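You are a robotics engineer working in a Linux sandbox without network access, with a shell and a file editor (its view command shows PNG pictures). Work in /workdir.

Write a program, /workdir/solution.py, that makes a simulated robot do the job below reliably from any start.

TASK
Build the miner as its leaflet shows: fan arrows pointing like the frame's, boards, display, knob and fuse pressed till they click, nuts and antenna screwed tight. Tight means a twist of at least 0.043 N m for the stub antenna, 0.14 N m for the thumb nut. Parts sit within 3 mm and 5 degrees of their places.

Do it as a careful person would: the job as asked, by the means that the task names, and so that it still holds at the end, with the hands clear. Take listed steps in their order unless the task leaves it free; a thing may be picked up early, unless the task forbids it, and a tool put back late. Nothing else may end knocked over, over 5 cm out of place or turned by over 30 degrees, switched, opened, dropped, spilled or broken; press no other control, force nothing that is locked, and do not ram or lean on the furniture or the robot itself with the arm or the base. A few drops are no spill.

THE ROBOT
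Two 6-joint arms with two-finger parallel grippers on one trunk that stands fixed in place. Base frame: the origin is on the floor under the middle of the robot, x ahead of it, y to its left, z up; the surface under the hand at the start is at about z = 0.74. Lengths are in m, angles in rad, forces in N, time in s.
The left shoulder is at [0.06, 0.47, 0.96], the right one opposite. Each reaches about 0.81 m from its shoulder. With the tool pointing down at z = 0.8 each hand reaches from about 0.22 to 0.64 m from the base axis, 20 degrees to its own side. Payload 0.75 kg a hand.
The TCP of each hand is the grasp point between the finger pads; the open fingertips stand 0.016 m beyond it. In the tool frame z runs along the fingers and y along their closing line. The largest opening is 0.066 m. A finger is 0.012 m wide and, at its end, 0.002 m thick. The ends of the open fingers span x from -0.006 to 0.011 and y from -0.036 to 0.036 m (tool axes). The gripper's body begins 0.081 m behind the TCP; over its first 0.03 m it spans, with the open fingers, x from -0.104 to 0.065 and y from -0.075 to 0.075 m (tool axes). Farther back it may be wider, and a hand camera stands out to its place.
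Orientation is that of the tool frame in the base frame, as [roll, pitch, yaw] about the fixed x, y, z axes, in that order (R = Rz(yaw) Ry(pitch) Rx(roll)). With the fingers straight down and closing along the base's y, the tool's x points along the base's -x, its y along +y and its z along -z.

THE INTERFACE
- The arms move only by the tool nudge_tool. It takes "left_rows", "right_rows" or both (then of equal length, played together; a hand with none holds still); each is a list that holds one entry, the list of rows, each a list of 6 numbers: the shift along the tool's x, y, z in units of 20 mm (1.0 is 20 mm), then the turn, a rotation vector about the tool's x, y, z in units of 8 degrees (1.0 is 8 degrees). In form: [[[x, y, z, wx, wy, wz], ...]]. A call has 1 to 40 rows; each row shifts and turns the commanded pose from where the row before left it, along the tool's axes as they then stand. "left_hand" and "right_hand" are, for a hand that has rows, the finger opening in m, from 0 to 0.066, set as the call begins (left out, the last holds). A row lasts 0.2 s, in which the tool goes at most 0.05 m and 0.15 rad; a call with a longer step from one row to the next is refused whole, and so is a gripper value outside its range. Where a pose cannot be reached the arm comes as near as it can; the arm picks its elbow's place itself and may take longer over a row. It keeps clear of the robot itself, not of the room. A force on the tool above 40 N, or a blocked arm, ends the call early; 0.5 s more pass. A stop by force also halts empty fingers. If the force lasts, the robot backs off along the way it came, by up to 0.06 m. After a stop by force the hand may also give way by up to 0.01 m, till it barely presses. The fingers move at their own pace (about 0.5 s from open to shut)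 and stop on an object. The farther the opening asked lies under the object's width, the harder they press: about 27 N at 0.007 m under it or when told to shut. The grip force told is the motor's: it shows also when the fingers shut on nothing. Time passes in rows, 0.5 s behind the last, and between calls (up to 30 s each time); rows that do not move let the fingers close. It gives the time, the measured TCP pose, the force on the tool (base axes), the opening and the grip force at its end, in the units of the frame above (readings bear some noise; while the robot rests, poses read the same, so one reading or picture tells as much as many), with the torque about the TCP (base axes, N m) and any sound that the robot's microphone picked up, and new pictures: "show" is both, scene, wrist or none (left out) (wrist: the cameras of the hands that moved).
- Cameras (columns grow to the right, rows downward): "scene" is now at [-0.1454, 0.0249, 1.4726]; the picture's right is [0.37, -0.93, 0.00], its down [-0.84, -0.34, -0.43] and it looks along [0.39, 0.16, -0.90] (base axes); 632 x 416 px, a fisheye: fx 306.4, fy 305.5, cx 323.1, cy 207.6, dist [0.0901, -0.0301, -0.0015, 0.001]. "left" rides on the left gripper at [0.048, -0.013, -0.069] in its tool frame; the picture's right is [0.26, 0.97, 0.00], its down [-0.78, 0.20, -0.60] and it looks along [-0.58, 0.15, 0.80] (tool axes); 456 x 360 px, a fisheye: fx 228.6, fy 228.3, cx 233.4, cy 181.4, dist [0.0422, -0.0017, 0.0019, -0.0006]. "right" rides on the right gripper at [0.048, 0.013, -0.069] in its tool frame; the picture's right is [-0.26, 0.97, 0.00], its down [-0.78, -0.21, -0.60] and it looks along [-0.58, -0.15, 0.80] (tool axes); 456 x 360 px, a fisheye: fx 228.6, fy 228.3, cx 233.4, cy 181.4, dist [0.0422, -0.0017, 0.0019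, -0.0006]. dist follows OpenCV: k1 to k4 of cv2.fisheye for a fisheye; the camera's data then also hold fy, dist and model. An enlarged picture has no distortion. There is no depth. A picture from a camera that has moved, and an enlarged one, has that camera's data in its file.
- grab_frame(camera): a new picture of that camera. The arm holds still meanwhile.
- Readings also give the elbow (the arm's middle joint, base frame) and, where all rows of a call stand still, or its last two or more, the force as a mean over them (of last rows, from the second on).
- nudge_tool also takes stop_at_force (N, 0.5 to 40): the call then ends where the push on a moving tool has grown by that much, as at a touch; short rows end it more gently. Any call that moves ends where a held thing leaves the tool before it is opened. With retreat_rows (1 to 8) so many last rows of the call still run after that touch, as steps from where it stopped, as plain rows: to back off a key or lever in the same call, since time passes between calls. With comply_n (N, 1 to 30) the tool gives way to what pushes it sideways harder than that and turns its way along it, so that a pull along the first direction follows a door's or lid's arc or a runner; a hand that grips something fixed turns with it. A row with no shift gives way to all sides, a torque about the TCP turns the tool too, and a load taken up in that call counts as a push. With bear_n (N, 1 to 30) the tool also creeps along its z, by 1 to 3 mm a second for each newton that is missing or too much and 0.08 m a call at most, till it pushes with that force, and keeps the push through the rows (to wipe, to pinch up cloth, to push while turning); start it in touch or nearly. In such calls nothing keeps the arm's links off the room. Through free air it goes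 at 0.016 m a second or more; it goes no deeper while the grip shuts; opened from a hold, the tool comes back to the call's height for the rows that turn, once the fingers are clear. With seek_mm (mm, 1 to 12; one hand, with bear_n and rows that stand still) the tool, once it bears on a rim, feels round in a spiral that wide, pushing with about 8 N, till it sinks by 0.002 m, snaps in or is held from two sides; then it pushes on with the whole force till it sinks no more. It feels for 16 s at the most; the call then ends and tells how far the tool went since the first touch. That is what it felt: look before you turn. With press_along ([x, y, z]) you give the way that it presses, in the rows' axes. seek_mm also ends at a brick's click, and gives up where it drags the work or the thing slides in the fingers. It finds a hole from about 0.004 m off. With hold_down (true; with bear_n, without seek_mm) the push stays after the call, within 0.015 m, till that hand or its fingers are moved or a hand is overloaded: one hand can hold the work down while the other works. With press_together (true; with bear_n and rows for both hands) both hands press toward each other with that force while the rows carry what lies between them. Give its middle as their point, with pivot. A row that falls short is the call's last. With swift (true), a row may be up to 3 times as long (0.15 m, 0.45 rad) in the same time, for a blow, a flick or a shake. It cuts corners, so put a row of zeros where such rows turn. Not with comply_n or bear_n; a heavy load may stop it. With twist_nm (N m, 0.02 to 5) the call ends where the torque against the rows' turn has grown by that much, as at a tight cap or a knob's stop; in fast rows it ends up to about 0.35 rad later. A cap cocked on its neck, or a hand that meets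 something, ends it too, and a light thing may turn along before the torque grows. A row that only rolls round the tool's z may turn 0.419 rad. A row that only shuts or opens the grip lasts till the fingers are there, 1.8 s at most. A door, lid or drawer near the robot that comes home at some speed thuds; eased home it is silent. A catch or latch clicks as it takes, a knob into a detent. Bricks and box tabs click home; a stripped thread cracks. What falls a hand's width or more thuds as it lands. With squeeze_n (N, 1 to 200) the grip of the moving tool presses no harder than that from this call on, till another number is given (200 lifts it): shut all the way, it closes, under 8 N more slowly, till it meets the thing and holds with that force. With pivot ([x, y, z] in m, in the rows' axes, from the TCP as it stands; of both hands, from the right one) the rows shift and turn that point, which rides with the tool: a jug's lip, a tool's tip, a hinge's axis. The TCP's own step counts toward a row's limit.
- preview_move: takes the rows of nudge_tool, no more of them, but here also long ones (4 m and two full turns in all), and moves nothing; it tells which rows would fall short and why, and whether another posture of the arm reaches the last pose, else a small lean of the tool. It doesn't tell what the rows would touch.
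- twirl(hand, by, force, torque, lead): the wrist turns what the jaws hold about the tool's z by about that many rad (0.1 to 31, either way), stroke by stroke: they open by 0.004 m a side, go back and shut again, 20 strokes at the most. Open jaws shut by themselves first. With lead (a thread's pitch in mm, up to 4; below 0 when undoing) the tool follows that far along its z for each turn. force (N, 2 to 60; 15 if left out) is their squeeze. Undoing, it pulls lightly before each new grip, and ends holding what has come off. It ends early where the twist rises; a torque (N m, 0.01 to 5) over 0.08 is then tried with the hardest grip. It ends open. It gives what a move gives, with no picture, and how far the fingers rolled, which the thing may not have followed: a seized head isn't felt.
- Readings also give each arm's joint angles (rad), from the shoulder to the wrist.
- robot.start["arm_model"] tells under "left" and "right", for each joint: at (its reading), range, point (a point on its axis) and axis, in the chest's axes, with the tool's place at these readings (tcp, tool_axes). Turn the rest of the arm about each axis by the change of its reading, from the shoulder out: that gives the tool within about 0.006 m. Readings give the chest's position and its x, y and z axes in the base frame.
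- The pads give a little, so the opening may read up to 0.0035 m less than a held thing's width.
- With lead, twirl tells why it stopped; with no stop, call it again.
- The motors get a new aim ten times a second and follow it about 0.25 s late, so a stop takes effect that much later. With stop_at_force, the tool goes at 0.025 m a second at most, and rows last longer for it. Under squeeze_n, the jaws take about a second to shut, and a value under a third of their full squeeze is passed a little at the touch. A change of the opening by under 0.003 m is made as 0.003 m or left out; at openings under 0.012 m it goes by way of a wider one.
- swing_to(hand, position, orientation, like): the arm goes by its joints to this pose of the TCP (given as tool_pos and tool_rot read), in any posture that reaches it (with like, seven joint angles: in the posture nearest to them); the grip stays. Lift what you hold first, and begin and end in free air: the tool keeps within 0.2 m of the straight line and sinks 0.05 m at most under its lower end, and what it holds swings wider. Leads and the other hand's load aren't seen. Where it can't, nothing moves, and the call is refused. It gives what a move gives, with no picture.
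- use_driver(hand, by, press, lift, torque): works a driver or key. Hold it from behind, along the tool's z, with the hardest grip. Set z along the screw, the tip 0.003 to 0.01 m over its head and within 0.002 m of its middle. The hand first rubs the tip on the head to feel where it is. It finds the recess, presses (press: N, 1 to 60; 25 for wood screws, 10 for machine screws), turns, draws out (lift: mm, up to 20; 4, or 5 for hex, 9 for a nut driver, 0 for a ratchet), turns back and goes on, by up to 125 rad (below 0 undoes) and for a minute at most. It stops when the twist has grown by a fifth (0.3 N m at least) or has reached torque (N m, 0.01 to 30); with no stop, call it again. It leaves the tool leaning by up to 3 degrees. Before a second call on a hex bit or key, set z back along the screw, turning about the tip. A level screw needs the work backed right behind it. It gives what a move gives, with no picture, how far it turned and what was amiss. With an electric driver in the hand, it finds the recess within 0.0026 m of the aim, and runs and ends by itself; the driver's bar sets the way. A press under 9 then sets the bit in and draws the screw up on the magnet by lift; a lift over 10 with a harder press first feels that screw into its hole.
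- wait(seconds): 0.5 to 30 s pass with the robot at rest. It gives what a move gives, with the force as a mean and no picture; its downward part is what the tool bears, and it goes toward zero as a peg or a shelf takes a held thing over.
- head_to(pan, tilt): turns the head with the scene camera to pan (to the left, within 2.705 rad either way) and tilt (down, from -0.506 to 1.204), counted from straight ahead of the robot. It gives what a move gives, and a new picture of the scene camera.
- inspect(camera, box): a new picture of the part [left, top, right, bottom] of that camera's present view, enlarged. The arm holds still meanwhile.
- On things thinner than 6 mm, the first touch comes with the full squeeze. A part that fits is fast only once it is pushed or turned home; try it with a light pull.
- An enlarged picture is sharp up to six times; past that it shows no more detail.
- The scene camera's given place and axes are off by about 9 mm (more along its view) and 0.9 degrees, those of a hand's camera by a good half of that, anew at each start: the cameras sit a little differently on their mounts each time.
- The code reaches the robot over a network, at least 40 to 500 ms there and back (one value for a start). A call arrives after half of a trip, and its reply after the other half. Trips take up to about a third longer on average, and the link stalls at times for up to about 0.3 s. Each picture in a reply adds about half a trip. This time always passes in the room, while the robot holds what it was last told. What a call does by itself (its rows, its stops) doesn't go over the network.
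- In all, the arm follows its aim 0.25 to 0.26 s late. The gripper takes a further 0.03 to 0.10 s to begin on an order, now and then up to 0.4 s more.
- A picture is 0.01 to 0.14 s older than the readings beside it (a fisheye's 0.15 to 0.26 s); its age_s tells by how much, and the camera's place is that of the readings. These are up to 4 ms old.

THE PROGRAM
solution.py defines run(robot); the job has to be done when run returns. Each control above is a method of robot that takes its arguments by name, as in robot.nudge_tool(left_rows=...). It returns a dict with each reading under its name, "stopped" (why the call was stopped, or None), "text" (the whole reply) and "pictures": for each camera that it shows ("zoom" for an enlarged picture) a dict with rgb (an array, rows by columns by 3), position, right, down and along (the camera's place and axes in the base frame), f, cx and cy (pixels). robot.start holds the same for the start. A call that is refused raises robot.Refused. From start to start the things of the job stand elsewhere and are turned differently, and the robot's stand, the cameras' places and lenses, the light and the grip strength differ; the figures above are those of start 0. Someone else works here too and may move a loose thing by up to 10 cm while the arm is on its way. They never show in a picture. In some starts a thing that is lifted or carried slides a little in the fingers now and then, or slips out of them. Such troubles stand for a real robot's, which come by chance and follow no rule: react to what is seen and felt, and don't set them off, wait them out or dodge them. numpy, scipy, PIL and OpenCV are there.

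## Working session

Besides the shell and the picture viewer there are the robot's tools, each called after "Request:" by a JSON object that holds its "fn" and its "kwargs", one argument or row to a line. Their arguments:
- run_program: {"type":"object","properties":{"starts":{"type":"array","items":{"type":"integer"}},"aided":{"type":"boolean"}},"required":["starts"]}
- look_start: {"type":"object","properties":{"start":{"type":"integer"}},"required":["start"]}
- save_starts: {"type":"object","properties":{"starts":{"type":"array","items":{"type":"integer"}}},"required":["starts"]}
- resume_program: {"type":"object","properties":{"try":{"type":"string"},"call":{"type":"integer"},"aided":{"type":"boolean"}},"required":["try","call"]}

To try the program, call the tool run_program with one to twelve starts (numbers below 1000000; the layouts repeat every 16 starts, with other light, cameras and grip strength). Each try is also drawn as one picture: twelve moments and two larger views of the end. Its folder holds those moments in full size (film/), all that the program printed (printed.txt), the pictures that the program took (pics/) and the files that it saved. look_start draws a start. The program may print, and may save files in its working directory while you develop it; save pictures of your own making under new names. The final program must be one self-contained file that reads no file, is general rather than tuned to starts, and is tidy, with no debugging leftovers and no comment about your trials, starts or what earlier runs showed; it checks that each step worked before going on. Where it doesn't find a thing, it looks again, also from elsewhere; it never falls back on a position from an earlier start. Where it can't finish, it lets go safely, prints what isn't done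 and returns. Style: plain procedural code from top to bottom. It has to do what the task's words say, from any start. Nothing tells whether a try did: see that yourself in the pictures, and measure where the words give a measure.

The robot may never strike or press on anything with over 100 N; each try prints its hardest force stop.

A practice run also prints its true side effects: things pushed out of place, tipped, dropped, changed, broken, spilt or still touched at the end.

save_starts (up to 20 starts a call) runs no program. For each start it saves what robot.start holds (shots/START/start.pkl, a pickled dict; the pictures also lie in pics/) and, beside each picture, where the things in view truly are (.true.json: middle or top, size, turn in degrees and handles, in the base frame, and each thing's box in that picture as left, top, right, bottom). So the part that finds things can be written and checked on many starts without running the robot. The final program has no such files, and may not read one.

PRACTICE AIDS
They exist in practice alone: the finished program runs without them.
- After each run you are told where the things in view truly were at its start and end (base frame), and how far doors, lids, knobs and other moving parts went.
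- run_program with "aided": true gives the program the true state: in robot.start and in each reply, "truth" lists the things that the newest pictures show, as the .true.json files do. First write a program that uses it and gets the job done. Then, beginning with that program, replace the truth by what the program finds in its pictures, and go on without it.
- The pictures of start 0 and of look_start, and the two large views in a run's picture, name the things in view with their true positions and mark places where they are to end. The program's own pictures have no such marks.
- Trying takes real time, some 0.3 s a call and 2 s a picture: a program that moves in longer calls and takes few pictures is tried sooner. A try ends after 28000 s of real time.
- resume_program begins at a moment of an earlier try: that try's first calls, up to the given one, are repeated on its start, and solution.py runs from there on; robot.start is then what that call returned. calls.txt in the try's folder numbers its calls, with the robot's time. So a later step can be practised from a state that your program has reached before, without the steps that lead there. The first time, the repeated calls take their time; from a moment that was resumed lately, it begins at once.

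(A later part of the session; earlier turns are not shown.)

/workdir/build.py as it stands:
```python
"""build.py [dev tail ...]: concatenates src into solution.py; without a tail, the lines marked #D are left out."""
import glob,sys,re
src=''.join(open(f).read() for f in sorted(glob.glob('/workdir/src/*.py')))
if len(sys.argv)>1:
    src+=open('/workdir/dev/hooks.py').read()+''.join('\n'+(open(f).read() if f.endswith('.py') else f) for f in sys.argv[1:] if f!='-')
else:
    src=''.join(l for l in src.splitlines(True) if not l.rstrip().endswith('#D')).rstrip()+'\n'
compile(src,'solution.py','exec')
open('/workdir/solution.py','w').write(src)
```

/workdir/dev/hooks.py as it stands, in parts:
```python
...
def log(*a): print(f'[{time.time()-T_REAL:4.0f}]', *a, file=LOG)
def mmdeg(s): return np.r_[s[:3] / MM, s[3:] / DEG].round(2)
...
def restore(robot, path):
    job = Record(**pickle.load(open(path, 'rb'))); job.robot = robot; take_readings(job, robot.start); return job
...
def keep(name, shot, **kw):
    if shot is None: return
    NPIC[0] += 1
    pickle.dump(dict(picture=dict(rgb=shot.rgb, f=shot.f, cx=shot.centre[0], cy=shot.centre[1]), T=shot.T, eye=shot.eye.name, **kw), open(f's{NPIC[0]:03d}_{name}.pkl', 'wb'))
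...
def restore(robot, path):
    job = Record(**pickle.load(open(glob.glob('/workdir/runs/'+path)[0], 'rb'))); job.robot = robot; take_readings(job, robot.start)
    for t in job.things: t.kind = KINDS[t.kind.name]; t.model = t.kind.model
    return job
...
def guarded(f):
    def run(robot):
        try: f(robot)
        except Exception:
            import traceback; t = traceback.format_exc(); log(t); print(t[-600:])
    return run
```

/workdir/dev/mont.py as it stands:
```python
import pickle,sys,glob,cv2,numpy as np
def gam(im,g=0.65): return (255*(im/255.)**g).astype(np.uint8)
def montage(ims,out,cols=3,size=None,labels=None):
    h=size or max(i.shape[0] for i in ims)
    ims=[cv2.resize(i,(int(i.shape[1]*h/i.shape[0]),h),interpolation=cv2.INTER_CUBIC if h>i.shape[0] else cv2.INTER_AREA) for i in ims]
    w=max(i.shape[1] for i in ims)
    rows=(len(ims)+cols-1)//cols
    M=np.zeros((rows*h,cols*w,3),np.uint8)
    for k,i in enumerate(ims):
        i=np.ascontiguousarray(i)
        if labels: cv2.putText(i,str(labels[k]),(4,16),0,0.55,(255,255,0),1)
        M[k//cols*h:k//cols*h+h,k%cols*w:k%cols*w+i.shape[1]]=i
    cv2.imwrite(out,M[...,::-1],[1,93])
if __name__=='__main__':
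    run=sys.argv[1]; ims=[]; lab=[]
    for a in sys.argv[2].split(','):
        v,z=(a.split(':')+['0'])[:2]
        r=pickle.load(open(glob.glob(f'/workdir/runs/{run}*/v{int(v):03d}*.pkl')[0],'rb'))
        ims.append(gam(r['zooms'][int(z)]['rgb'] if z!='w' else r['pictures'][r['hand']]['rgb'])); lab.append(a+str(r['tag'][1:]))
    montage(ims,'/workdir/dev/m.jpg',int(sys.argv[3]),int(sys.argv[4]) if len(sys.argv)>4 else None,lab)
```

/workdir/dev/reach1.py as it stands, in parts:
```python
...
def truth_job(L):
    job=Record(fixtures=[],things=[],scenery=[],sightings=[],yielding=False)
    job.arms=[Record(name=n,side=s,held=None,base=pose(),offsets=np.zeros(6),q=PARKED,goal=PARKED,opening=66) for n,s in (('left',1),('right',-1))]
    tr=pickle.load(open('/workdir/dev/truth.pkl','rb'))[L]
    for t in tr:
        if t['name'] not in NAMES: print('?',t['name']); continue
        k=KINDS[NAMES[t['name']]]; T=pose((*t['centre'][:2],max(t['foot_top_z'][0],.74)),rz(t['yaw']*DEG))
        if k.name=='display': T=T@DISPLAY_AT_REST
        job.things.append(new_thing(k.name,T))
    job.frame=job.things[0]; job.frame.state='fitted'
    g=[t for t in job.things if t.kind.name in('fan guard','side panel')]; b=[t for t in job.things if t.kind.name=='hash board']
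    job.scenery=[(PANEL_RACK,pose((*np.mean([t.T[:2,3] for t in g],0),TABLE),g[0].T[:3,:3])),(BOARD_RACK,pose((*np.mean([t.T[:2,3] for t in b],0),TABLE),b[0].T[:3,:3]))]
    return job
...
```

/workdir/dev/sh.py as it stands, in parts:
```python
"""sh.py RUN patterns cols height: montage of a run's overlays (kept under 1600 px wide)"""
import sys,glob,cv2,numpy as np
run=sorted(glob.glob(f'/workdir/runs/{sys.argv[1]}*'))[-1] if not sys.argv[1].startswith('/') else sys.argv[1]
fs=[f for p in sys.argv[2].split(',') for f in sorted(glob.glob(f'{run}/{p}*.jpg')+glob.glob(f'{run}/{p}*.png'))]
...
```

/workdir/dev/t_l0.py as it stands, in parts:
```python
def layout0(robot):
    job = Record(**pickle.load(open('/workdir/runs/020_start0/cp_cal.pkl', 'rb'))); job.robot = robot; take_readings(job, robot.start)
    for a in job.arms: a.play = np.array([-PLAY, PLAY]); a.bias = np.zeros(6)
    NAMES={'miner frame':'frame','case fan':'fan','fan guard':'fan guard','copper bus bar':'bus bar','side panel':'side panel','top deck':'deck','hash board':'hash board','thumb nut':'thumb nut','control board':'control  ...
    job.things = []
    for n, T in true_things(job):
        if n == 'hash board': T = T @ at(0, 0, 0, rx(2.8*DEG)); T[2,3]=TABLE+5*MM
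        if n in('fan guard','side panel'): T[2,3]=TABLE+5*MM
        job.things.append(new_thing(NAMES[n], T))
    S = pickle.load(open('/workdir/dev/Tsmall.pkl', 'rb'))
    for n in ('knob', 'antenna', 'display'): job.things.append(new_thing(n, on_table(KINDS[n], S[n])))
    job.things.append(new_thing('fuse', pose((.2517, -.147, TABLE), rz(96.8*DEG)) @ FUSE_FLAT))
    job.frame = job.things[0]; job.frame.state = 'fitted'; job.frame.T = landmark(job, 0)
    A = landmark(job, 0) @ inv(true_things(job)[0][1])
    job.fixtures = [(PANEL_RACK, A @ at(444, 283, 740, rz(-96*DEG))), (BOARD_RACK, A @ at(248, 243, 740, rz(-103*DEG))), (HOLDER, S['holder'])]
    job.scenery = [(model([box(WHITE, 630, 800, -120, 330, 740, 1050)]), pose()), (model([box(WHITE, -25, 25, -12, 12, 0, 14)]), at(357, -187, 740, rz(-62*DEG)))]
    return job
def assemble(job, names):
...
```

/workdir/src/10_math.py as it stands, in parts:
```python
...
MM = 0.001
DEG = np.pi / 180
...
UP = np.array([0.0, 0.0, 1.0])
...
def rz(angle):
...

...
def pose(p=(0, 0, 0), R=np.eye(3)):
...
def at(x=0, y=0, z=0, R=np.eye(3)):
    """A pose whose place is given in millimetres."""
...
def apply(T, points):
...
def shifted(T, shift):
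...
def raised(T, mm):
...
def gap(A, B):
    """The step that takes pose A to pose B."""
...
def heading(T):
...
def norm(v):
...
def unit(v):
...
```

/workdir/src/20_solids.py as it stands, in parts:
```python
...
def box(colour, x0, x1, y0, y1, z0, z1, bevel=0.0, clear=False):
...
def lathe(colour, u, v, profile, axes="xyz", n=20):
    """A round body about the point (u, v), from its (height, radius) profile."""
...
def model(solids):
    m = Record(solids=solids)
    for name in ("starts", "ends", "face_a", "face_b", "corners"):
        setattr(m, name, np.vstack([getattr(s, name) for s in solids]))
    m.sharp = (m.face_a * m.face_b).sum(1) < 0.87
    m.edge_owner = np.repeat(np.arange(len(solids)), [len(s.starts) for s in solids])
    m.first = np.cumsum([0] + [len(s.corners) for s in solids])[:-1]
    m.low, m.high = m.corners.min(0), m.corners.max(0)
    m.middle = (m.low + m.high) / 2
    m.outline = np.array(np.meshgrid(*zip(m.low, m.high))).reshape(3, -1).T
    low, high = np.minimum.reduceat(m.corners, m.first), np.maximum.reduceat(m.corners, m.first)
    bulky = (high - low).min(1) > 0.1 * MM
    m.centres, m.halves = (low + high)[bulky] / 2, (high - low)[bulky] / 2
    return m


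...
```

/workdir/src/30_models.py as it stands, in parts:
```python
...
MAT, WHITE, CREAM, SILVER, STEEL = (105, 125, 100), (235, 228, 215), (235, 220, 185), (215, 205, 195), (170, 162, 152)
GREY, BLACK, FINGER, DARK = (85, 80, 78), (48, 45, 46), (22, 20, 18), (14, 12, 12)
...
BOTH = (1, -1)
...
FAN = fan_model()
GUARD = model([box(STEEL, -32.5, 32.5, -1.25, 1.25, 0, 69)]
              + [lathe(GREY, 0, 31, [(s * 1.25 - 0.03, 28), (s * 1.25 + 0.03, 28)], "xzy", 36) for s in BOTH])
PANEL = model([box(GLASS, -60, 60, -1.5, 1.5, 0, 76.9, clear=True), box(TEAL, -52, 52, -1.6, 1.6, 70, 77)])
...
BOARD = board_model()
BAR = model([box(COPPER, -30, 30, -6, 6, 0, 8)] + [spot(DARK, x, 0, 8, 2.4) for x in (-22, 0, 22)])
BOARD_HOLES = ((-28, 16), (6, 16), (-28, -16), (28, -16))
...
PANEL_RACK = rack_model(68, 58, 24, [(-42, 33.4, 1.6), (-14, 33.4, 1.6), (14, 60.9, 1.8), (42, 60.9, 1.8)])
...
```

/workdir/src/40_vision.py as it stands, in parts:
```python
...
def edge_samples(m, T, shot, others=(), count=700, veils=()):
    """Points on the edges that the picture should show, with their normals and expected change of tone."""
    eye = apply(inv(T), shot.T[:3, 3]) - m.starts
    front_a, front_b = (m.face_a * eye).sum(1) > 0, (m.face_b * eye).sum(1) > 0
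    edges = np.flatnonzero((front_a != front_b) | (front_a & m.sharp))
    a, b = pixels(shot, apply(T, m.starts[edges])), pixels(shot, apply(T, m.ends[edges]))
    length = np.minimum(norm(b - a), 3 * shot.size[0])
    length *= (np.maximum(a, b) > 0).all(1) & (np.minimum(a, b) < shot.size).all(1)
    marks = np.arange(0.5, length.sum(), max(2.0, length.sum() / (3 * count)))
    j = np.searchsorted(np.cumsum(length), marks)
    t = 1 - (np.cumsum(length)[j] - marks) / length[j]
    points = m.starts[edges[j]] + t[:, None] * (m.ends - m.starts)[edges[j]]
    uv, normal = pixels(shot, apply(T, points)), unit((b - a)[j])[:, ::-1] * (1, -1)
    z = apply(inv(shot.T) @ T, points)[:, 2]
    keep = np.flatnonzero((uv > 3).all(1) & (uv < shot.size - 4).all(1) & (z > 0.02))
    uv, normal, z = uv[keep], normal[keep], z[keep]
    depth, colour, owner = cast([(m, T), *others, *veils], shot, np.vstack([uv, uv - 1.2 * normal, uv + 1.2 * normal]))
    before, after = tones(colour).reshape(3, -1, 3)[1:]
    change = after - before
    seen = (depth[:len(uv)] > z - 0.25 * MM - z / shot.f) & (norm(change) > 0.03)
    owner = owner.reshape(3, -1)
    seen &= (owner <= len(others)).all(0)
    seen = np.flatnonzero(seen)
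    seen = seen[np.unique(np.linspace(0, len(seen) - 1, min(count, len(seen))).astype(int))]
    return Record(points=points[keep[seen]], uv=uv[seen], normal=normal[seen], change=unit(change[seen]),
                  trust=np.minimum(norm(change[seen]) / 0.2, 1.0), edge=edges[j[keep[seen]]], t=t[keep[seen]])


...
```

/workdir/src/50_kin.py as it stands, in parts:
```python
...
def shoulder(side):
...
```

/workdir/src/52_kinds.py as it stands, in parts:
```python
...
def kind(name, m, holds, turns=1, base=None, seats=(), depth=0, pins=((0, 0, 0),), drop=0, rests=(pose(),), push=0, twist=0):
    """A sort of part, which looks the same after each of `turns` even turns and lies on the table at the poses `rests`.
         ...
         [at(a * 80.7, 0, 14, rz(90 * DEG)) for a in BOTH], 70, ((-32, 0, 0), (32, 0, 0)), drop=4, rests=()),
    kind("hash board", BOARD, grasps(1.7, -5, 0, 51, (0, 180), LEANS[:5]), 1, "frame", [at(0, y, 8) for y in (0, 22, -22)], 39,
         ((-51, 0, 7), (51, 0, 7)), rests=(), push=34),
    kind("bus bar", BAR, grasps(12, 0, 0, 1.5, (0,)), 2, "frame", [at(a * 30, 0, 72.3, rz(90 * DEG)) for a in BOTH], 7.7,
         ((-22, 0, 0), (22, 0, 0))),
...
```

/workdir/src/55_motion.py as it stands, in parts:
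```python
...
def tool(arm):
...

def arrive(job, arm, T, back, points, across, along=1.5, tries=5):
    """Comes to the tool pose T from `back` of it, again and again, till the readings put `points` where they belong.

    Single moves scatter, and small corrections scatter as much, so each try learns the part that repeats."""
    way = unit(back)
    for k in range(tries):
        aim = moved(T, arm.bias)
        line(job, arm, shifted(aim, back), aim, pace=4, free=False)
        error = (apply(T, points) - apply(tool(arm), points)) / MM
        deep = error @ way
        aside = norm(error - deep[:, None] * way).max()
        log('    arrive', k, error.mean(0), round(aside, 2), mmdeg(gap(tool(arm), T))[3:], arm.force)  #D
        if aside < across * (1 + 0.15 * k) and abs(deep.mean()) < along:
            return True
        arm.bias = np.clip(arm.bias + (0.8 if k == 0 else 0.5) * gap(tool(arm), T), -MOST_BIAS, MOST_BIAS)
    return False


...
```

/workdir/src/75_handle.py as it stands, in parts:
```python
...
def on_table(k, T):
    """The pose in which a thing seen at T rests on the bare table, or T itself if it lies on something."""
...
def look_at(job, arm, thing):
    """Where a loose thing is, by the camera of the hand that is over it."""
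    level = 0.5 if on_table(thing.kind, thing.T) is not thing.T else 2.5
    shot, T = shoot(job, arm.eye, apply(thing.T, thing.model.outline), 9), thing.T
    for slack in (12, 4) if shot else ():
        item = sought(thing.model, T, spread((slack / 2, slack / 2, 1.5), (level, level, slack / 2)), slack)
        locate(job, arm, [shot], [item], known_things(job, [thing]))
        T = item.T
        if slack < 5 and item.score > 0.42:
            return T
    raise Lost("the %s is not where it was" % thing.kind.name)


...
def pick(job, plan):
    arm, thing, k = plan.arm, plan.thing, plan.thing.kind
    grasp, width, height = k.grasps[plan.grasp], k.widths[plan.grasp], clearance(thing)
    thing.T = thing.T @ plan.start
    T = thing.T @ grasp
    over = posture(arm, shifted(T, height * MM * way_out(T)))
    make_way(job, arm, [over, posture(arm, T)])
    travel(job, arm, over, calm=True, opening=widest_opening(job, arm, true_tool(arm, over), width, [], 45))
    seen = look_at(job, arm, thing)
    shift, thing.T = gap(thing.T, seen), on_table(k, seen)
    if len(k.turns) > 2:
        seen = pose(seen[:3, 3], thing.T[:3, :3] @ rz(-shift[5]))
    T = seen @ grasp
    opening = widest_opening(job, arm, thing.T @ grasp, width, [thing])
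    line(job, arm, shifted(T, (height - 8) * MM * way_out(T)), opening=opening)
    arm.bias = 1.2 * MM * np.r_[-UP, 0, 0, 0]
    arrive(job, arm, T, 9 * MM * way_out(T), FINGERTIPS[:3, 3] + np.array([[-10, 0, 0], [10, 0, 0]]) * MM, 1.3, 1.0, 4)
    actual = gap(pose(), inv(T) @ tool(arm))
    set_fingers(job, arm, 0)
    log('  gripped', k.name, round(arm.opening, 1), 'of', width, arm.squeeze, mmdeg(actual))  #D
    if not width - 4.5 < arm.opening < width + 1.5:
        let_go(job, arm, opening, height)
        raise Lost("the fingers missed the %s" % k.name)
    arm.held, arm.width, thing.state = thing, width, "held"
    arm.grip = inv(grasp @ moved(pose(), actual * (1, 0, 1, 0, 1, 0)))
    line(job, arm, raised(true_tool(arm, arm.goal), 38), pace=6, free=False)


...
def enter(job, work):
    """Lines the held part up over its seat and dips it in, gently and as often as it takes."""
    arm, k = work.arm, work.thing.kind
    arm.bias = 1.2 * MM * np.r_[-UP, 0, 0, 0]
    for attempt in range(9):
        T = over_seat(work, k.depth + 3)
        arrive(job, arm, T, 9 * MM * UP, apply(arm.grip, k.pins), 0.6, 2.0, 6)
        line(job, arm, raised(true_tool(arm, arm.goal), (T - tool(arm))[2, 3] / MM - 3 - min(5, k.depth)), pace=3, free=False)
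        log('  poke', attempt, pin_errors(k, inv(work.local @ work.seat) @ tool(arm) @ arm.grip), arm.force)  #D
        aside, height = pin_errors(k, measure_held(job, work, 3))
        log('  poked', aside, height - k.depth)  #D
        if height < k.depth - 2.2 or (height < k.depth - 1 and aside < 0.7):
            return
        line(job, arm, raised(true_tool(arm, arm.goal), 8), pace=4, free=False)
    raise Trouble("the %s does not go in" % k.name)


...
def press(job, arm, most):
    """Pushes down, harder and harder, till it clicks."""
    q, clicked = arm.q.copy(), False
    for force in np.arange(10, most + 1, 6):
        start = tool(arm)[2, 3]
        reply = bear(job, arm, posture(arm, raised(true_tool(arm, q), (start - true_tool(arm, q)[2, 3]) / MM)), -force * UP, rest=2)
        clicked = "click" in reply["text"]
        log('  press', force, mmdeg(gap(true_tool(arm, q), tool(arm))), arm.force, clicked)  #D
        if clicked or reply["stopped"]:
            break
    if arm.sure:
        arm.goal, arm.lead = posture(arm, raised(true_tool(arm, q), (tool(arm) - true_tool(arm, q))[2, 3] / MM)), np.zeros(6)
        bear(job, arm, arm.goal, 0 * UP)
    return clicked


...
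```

View /workdir/dev/m.jpg

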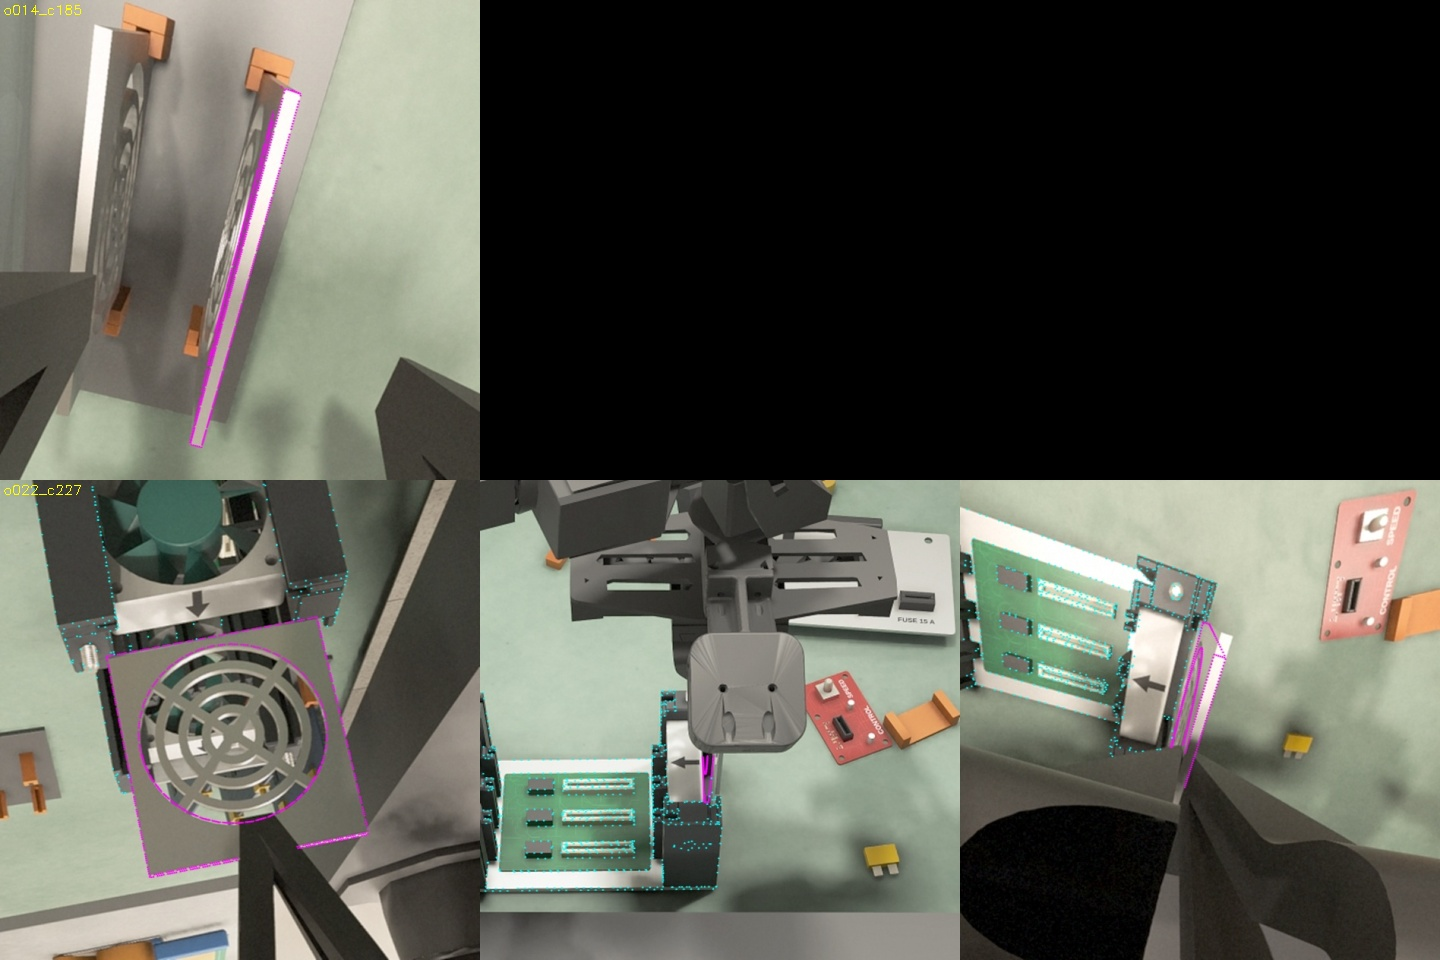

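```bash
cd /workdir; python3 - <<'E'
s=open('src/30_models.py').read()
s=s.replace('''GUARD = model([box(STEEL, -32.5, 32.5, -1.25, 1.25, 0, 69)]
              + [lathe(GREY, 0, 31, [(s * 1.25 - 0.03, 28), (s * 1.25 + 0.03, 28)], "xzy", 36) for s in BOTH])''','''GUARD = model([box(SILVER, -32.5, 32.5, -1.25, 1.25, 0, 69)])''')
open('src/30_models.py','w').write(s)
s=open('src/20_solids.py').read()
s=s.replace('''    m.centres, m.halves''','''    m.painted = ~bulky[m.edge_owner, None] * np.eye(3)[(high - low).argmin(1)][m.edge_owner]
    m.centres, m.halves''')
open('src/20_solids.py','w').write(s)
s=open('src/40_vision.py').read()
s=s.replace('''    edges = np.flatnonzero((front_a != front_b) | (front_a & m.sharp))
''','''    grazing = m.painted.any(1) & (np.abs((m.painted * unit(eye)).sum(1)) < 0.3)
    edges = np.flatnonzero(((front_a != front_b) | (front_a & m.sharp)) & ~grazing)
''')
s=s.replace('''    return Record(points=points[keep[seen]], uv=uv[seen], normal=normal[seen], change=unit(change[seen]),
                  trust=np.minimum(norm(change[seen]) / 0.2, 1.0), edge=edges[j[keep[seen]]], t=t[keep[seen]])
''','''    trust, normal = np.minimum(norm(change[seen]) / 0.2, 1.0), normal[seen]
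    rarity = (((normal @ normal.T) ** 16) @ trust / (trust.sum() + 1e-9) + 0.02) ** -0.6
    return Record(points=points[keep[seen]], uv=uv[seen], normal=normal, change=unit(change[seen]),
                  trust=trust * rarity * trust.sum() / (trust @ rarity + 1e-9), edge=edges[j[keep[seen]]], t=t[keep[seen]])
''')
s=s.replace("((normal @ normal.T) ** 16)","(((((normal @ normal.T) ** 2) ** 2) ** 2) ** 2)") if False else s
open('src/40_vision.py','w').write(s)
s=open('src/52_kinds.py').read()
s=s.replace("[at(0, y, 8) for y in (0, 22, -22)], 39,","[at(0, y, 10.5) for y in (0, 22, -22)], 36.4,").replace("at(a * 30, 0, 72.3,","at(a * 30, 0, 74.8,")
open('src/52_kinds.py','w').write(s)
s=open('src/75_handle.py').read()
s=s.replace('clicked = "click" in reply["text"]','clicked = "snap" in reply["text"] or "click" in reply["text"]')
s=s.replace('''    level = 0.5 if on_table(thing.kind, thing.T) is not thing.T else 2.5
''','''    level = 0.7 if not thing.kind.rests or on_table(thing.kind, thing.T) is not thing.T else 2.5
''')
s=s.replace('''    if len(k.turns) > 2:
        seen = pose(seen[:3, 3], thing.T[:3, :3] @ rz(-shift[5]))
''','''    if len(k.turns) > 2:
        seen = pose(seen[:3, 3], thing.T[:3, :3] @ rz(-shift[5]))
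    elif not k.rests:
        seen = pose(seen[:3, 3], rz(heading(seen)))
''')
s=s.replace("arrive(job, arm, T, 9 * MM * UP, apply(arm.grip, k.pins), 0.6, 2.0, 6)","around = unit(np.cross(UP, T[:3, 3] - shoulder(arm.side)))\n        arrive(job, arm, T, 9 * MM * UP + 4 * MM * around, apply(arm.grip, k.pins), 0.6, 2.0, 6, UP)")
open('src/75_handle.py','w').write(s)
s=open('src/55_motion.py').read()
s=s.replace("along=1.5, tries=5):","along=1.5, tries=5, way=None):").replace("    way = unit(back)\n","    way = unit(back) if way is None else way\n")
s=s.replace("log('    arrive', k, error.mean(0), round(aside, 2), mmdeg(gap(tool(arm), T))[3:], arm.force)","log('    arrive', k, error.mean(0).round(1), round(aside, 1))")
open('src/55_motion.py','w').write(s)
E
cat > /tmp/t.py <<'E'
@guarded
def run(robot):
    job = restore(robot, '035*/cp_0356*')
    for t in job.things:
        if t.state == 'fitted' and t.kind.name == 'hash board': t.T = raised(t.T, 2.5)
        if t.kind.name == 'side panel': t.T = shifted(t.T, np.array([-.012, .004, 0]))
    job.fixtures[0] = (PANEL_RACK, shifted(job.fixtures[0][1], np.array([-.012, .004, 0])))
    assemble(job, ['bus bar', 'side panel', 'deck'])
E
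python3 build.py dev/t_l0.py /tmp/t.py
cat > dev/lg.sh <<'E'
#!/bin/bash
# lg.sh RUN [egrep -v pattern]: compact log
f=$(ls -d /workdir/runs/$1* | tail -1)/log.txt
grep -Ev "${2:-checkpoint|lower|watch|stops so far}" $f | sed -E 's/np.float64\(([-0-9]*\.[0-9]{0,2})[0-9e-]*\)/\1/g; s/([0-9]\.[0-9]{2})[0-9]+/\1/g; s/ +/ /g; s/\[ /[/g' | awk '/ arrive /{n=split($0,a," "); printf "%s%s", (p?" ":"   arr "), a[n]; p=1; next} {if(p)print ""; p=0; print}' | cut -c1-${3:-170}
E
chmod +x dev/lg.sh
```

```text
(no output)
```

Request:
{"fn": "resume_program", "kwargs": {
  "try": "035_start0",
  "call": 356
}}

```text
start 0: the program ran to its end; ended at 929 s after 5 calls; force stops 1, the hardest at 41 N; side effects: none; picture: runs/036_start0/film.png
truly, at the start (base frame, m): miner frame middle [0.415, 0.1, 0.786], turned -90.0 degrees; case fan middle [0.554, 0.406, 0.77], turned -65.0 degrees; case fan middle [0.279, 0.442, 0.77], turned -6.0 degrees; fan guard middle [0.402, 0.287, 0.78], turned -96.0 degrees; fan guard middle [0.43, 0.285, 0.78], turned -96.0 degrees; copper bus bar middle [0.508, -0.003, 0.744], turned 111.0 degrees; copper bus bar middle [0.516, 0.052, 0.744], turned -116.0 degrees; side panel middle [0.457, 0.282, 0.784], turned -96.0 degrees; side panel middle [0.485, 0.279, 0.784], turned -96.0 degrees; top deck middle [0.47, -0.131, 0.766], turned -95.0 degrees; hash board middle [0.213, 0.251, 0.78], turned -103.0 degrees; hash board middle [0.248, 0.243, 0.78], turned -103.0 degrees; hash board middle [0.283, 0.235, 0.78], turned -103.0 degrees; thumb nut middle [0.458, -0.375, 0.746], turned -81.0 degrees; thumb nut middle [0.565, -0.134, 0.746], turned 134.0 degrees; control board middle [0.36, -0.132, 0.748], turned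 22.0 degrees
truly, at the end (base frame, m): miner frame middle [0.281, 0.041, 0.786], turned 91.0 degrees; case fan middle [0.279, 0.107, 0.784], turned 91.0 degrees; case fan middle [0.282, -0.025, 0.784], turned 91.0 degrees; fan guard middle [0.279, 0.122, 0.789], turned -179.0 degrees; fan guard middle [0.282, -0.039, 0.789], turned 1.0 degrees; copper bus bar middle [0.508, -0.003, 0.744], turned 111.0 degrees; copper bus bar middle [0.516, 0.052, 0.744], turned -116.0 degrees; side panel middle [0.445, 0.286, 0.784], turned -95.0 degrees; side panel middle [0.473, 0.283, 0.784], turned -95.0 degrees; top deck middle [0.47, -0.131, 0.766], turned -95.0 degrees; hash board middle [0.306, 0.042, 0.786], turned 91.0 degrees; hash board middle [0.284, 0.041, 0.786], turned 91.0 degrees; hash board middle [0.262, 0.041, 0.786], turned 91.0 degrees; thumb nut middle [0.565, -0.134, 0.746], turned 134.0 degrees; control board middle [0.36, -0.132, 0.748], turned 22.0 degrees; speed knob middle [0.524, 0.153, 0.747], turned 121.0 degrees
^^^^^^^^^^^^^^^^^^^^^^^^^^^^^
  File "solution.py", line 1768, in assemble
    carry_out(job, best_plan(job, [t for t in job.things if t.kind.name == n and t.state == 'loose']))
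    ~~~~~~~~~^^^^^^^^^^^^^^^^^^^^^^^^^^^^^^^^^^^^^^^^^^^^^^^^^^^^^^^^^^^^^^^^^^^^^^^^^^^^^^^^^^^^^^^^^
  File "solution.py", line 1663, in carry_out
    pick(job, plan)
    ~~~~^^^^^^^^^^^
  File "solution.py", line 1474, in pick
    seen = look_at(job, arm, thing)
  File "solution.py", line 1450, in look_at
    raise Lost("the %s is not where it was" % thing.kind.name)
<run_path>.Lost: the bus bar is not where it was
```

```bash
cd /workdir; dev/lg.sh 036 'checkpoint|watch|stops so far|locate 1'
```

```text
[185] PLAN bus bar left grasp 4 cost 2.9 None
[189] locate 0 [0.08 0.01 -0. -0. 0. 0. ] l:0.10/600/w1.0
[189] locate 0 [0.01 0. -0. -0. 0. 0. ] l:0.10/600/w1.0
[189] Traceback (most recent call last):
 File "solution.py", line 1743, in run
 try: f(robot)
 ~^^^^^^^
 File "solution.py", line 1778, in run
 assemble(job, ['bus bar', 'side panel', 'deck'])
 ~~~~~~~~^^^^^^^^^^^^^^^^^^^^^^^^^^^^^^^^^^^^^^^^
 File "solution.py", line 1768, in assemble
 carry_out(job, best_plan(job, [t for t in job.things if t.kind.name == n and t.state == 'loose']))
 ~~~~~~~~~^^^^^^^^^^^^^^^^^^^^^^^^^^^^^^^^^^^^^^^^^^^^^^^^^^^^^^^^^^^^^^^^^^^^^^^^^^^^^^^^^^^^^^^^^
 File "solution.py", line 1663, in carry_out
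 pick(job, plan)
 ~~~~^^^^^^^^^^^
 File "solution.py", line 1474, in pick
 seen = look_at(job, arm, thing)
 File "solution.py", line 1450, in look_at
 raise Lost("the %s is not where it was" % thing.kind.name)
<run_path>.Lost: the bus bar is not where it was
```

```bash
cd /workdir; python3 dev/sh.py 036 'o001' 600; sed -i "s/t = traceback.format_exc(); log(t); print(t\[-600:\])/t = traceback.format_exc().split('\\\\n'); log('ERROR', ' < '.join(l.strip().split(', ',1)[1] for l in t[::-1] if l.startswith('  File')), '::', t[-2]); print(t[-2])/" dev/hooks.py; tail -4 dev/hooks.py
```

```text
        try: f(robot)
        except Exception:
            import traceback; t = traceback.format_exc().split('\n'); log('ERROR', ' < '.join(l.strip().split(', ',1)[1] for l in t[::-1] if l.startswith('  File')), '::', t[-2]); print(t[-2])
    return run
```

View /workdir/dev/m.jpg

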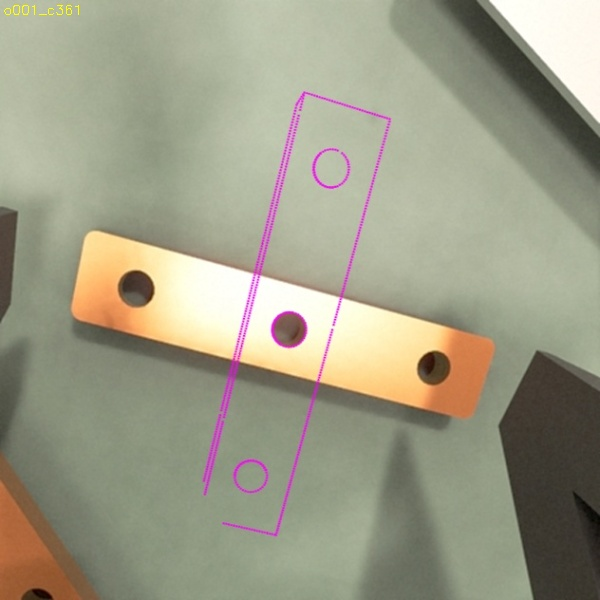

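```bash
cd /workdir; sed -i 's/BAR = model(\[box(COPPER, -30, 30, -6, 6, 0, 8)\]/BAR = model([prism(COPPER, rounded(30, 6, 1.5), 0, 8)]/' src/30_models.py
sed -i "s/        if n == 'hash board': T = T @ at(0, 0, 0, rx(2.8\*DEG))/        if n == 'copper bus bar': T = T @ at(R=rz(90*DEG))\n        if n == 'hash board': T = T @ at(0, 4.6, 0, rx(2.8*DEG))/" dev/t_l0.py
sed -i "s/        if k.name=='display': T=T@DISPLAY_AT_REST/        if k.name=='display': T=T@DISPLAY_AT_REST\n        if k.name=='bus bar': T=T@at(R=rz(90*DEG))\n        if k.name=='hash board': T=T@at(0,4.6,5)/" dev/reach1.py
sed -i "s/    job.fixtures\[0\]/        if t.kind.name == 'bus bar': t.T = t.T @ at(R=rz(90*DEG))\n    job.fixtures[0]/" /tmp/t.py; python3 build.py dev/t_l0.py /tmp/t.py
```

```text
(no output)
```

Request:
{"fn": "resume_program", "kwargs": {
  "try": "035_start0",
  "call": 356
}}

```text
start 0: the program ran to its end; ended at 1084 s after 74 calls; force stops 0; side effects: mn panel0 is still touched; picture: runs/037_start0/film.png
truly, at the start (base frame, m): miner frame middle [0.415, 0.1, 0.786], turned -90.0 degrees; case fan middle [0.554, 0.406, 0.77], turned -65.0 degrees; case fan middle [0.279, 0.442, 0.77], turned -6.0 degrees; fan guard middle [0.402, 0.287, 0.78], turned -96.0 degrees; fan guard middle [0.43, 0.285, 0.78], turned -96.0 degrees; copper bus bar middle [0.508, -0.003, 0.744], turned 111.0 degrees; copper bus bar middle [0.516, 0.052, 0.744], turned -116.0 degrees; side panel middle [0.457, 0.282, 0.784], turned -96.0 degrees; side panel middle [0.485, 0.279, 0.784], turned -96.0 degrees; top deck middle [0.47, -0.131, 0.766], turned -95.0 degrees; hash board middle [0.213, 0.251, 0.78], turned -103.0 degrees; hash board middle [0.248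, 0.243, 0.78], turned -103.0 degrees; hash board middle [0.283, 0.235, 0.78], turned -103.0 degrees; thumb nut middle [0.458, -0.375, 0.746], turned -81.0 degrees; thumb nut middle [0.565, -0.134, 0.746], turned 134.0 degrees; control board middle [0.36, -0.132, 0.748], turned 22.0 degrees
truly, at the end (base frame, m): miner frame middle [0.281, 0.041, 0.786], turned 91.0 degrees; case fan middle [0.279, 0.107, 0.784], turned 91.0 degrees; case fan middle [0.282, -0.025, 0.784], turned 91.0 degrees; fan guard middle [0.279, 0.122, 0.789], turned -179.0 degrees; fan guard middle [0.282, -0.039, 0.789], turned 1.0 degrees; copper bus bar middle [0.282, 0.012, 0.819], turned 92.0 degrees; copper bus bar middle [0.28, 0.071, 0.819], turned 91.0 degrees; side panel middle [0.445, 0.285, 0.823], turned -95.0 degrees; side panel middle [0.47, 0.283, 0.784], turned -95.0 degrees; top deck middle [0.47, -0.131, 0.766], turned -95.0 degrees; hash board middle [0.306, 0.042, 0.786], turned 91.0 degrees; hash board middle [0.284, 0.041, 0.786], turned 91.0 degrees; hash board middle [0.262, 0.041, 0.786], turned 91.0 degrees; thumb nut middle [0.458, -0.375, 0.746], turned -81.0 degrees; thumb nut middle [0.565, -0.134, 0.746], turned 134.0 degrees; control board middle [0.36, -0.132, 0.748], turned 22.0 degrees
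<run_path>.Trouble: there is no free way for the left arm
```

```bash
cd /workdir; dev/lg.sh 037 'checkpoint|watch|stops so far|locate 1'
```

```text
[1] PLAN bus bar left grasp 2 cost 1.4 None
[4] locate 0 [-0.05 0.47 0.42 -1.55 0.61 0.42] l:0.78/600/w1.0
[4] locate 0 [-0.07 -0.17 0.06 -1.08 0.46 -0.05] l:0.83/600/w1.0
   arr 6.5 4.1 2.3 1.0
[7] gripped bus bar 11.0 of 12 27.5 [0.25 -1.02 -0.37 -0.09 0.2 0.07]
[17] locate 0 [-0.57 0.25 -0.43 -0.25 -0.05 0.06] r:0.80/363/w0.8 s:0.70/162/w0.9 l:0.60/355/w0.7
[17] grip change [0.57 -0.25 -0.43 0.25 0.05 0.06] on seat [1.33 -1.2 18.41 0.06 -0.08 -0.32]
   arr 0.8 0.8 1.5 1.1 0.4
[21] poke 0 (0.47, 3.17) [-0.8 0.8 0.7]
[23] locate 0 [-0.12 -0.12 -0.17 0.49 -0.19 0.03] r:0.80/381/w0.7 s:0.77/159/w1.0 l:0.71/333/w0.8
[23] grip change [0.12 0.12 -0.17 -0.49 0.2 0.03] on seat [0.13 0.3 3.21 -0.56 0.1 0.47]
[23] poked 0.49 -4.45
[24] lower 3.2 -> 0.6 [0.08 -0.18 0.56 0.19 0.1 0.35] [0.1 -0.9 4.5]
[27] locate 0 [-0.17 -0.32 1.11 0.79 -0.04 0.24] r:0.82/501/w0.8 s:0.85/273/w0.9 l:0.79/462/w0.9
[27] FITTED bus bar [0.28 0.22 0.65 -0.76 0.09 0.22] 0.85
[27] PLAN bus bar right grasp 4 cost 2.4 None
[31] locate 0 [0.26 -0.05 0.08 0.68 0.05 -0.26] r:0.59/600/w1.0
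[31] locate 0 [-0.02 0.1 0. 0.53 0.11 0.05] r:0.57/600/w1.0
   arr 1.3 2.2 3.6 3.1
[34] gripped bus bar 11.0 of 12 26.8 [1.81 -2.58 -0.55 0.21 0.7 0. ]
[40] locate 0 [-0.4 -0.35 0.32 -0.45 0.34 -0.68] l:0.74/254/w1.0 s:0.00/0/w1.0 r:0.58/364/w0.9
[41] grip change [-0.41 -0.35 0.32 -0.44 0.35 -0.68] on seat [-0.33 -0.96 18.63 -0.5 0.8 -1.2 ]
   arr 0.9 0.7 1.2 0.4
[44] poke 0 (0.66, 3.56) [0.3 -0.9 0.5]
[46] locate 0 [0.12 0.31 -0.21 0.32 -0.03 0.26] l:0.76/309/w1.0 s:0.00/0/w1.0 r:0.52/368/w1.0
[46] grip change [0.13 0.31 -0.21 0.32 -0.03 0.26] on seat [0.48 0.43 3.43 0.17 -0.1 0.31]
[46] poked 0.72 -4.22
[47] lower 3.4 -> 0.0 [0.24 0.46 0.03 0.17 -0.1 0.31] [-2.7 -4.4 1.1]
[50] locate 0 [0.35 0.17 0.73 -0.48 -0.15 0.33] l:0.80/465/w1.0 s:0.00/0/w1.0 r:0.46/484/w0.9
[50] FITTED bus bar [0.31 0.41 0.68 -0.52 -0.14 0.34] 0.8
[50] PLAN side panel left grasp 0 cost 0.0 None
[53] locate 0 [-1.12 -0.05 -0.05 -0.08 0.1 0.52] l:0.72/600/w1.0
[53] locate 0 [-0.1 -0.06 0.02 -0.06 0.08 0.01] l:0.72/600/w1.0
   arr 2.5 0.5
[55] gripped side panel 2.0 of 3.2 26.9 [-0.41 0.22 0.27 -0.07 -0.13 0.04]
[58] ERROR line 1127, in travel < line 1637, in fit_part < line 1665, in carry_out < line 1769, in assemble < line 1780, in run < line 1743, in run :: <run_path>.Trouble:
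```

```bash
cd /workdir; grep arrive runs/037*/log.txt | cut -c1-80 | head -12 ; grep -n "" runs/037*/calls.txt | sed -n '357,366p' | cut -c1-200; python3 - <<'E'
import sys; sys.path.insert(0,'/workdir/dev')
from lib import *
for f in ('035*/cp_0356*','037*/cp_*busbar*'):
  for g in glob.glob('/workdir/runs/'+f):
    d=pickle.load(open(g,'rb'))
    for a in d['arms']: print(a.name,a.sure,(a.play/DEG).round(2).tolist(),((a.goal-a.q)/DEG).round(2))
E
```

```text
[   5]     arrive 0 [-0.8 -6.4  0.1] 6.5
[   6]     arrive 1 [-2.3  3.3 -0.9] 4.1
[   6]     arrive 2 [ 1.   2.  -0.2] 2.3
[   7]     arrive 3 [-0.7 -0.8 -0.4] 1.0
[  18]     arrive 0 [ 0.4 -0.6  3.5] 0.8
[  19]     arrive 1 [ 0.2 -0.7  0.4] 0.8
[  19]     arrive 2 [-0.9 -1.1 -1. ] 1.5
[  20]     arrive 3 [0.5 1.  0.3] 1.1
[  20]     arrive 4 [ 0.4  0.1 -0.8] 0.4
[  32]     arrive 0 [-0.7  1.  -0.3] 1.3
[  32]     arrive 1 [-0.5  2.1 -0.2] 2.2
[  33]     arrive 2 [ 1.7 -3.1 -0.7] 3.6
357:357 914.7 s nudge_tool
358:358 915.8 s swing_to
359:359 923.7 s nudge_tool
360:360 924.0 s inspect
361:361 925.8 s nudge_tool
362:362 928.1 s nudge_tool
363:363 930.3 s nudge_tool
364:364 932.5 s nudge_tool
365:365 934.8 s nudge_tool
366:366 936.5 s nudge_tool
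left False [[-0.85, -0.5, -0.03, -0.11, -0.53, -0.55], [0.04, 0.22, 0.79, 0.33, -0.15, -0.54]] [-0.04 -0.39 -0.62  0.18  0.36  0.2 ]
right True [[-0.25, -0.16, -0.44, -0.06, 0.02, -0.27], [0.23, 0.74, 0.24, 0.42, 0.22, 0.22]] [-0.02 -0.11  0.09  0.31  0.18 -0.04]
left True [[-0.7, -0.5, -0.14, -0.11, -0.3, -0.54], [0.04, 0.59, 0.69, 0.33, -0.15, -0.31]] [ 0.37 -0.28 -0.28  0.15 -0.08  0.57]
right True [[-0.26, -0.19, -0.44, -0.03, 0.09, -0.6], [0.19, 0.63, 0.38, 0.73, 0.11, 0.22]] [-0.13 -0.3   0.4   1.15  0.07 -1.3 ]
left True [[-0.54, -0.39, -0.35, -0.12, -0.21, -0.32], [0.08, 0.66, 0.63, 0.29, -0.19, -0.31]] [ 0.07  0.18 -0.37 -0.12  0.13  0.29]
right True [[-0.26, -0.19, -0.23, -0.11, -0.13, -0.47], [0.23, 0.35, 0.68, 0.73, -0.05, 0.12]] [ 0.01 -1.08  0.18 -0.69 -0.14  0.06]
```

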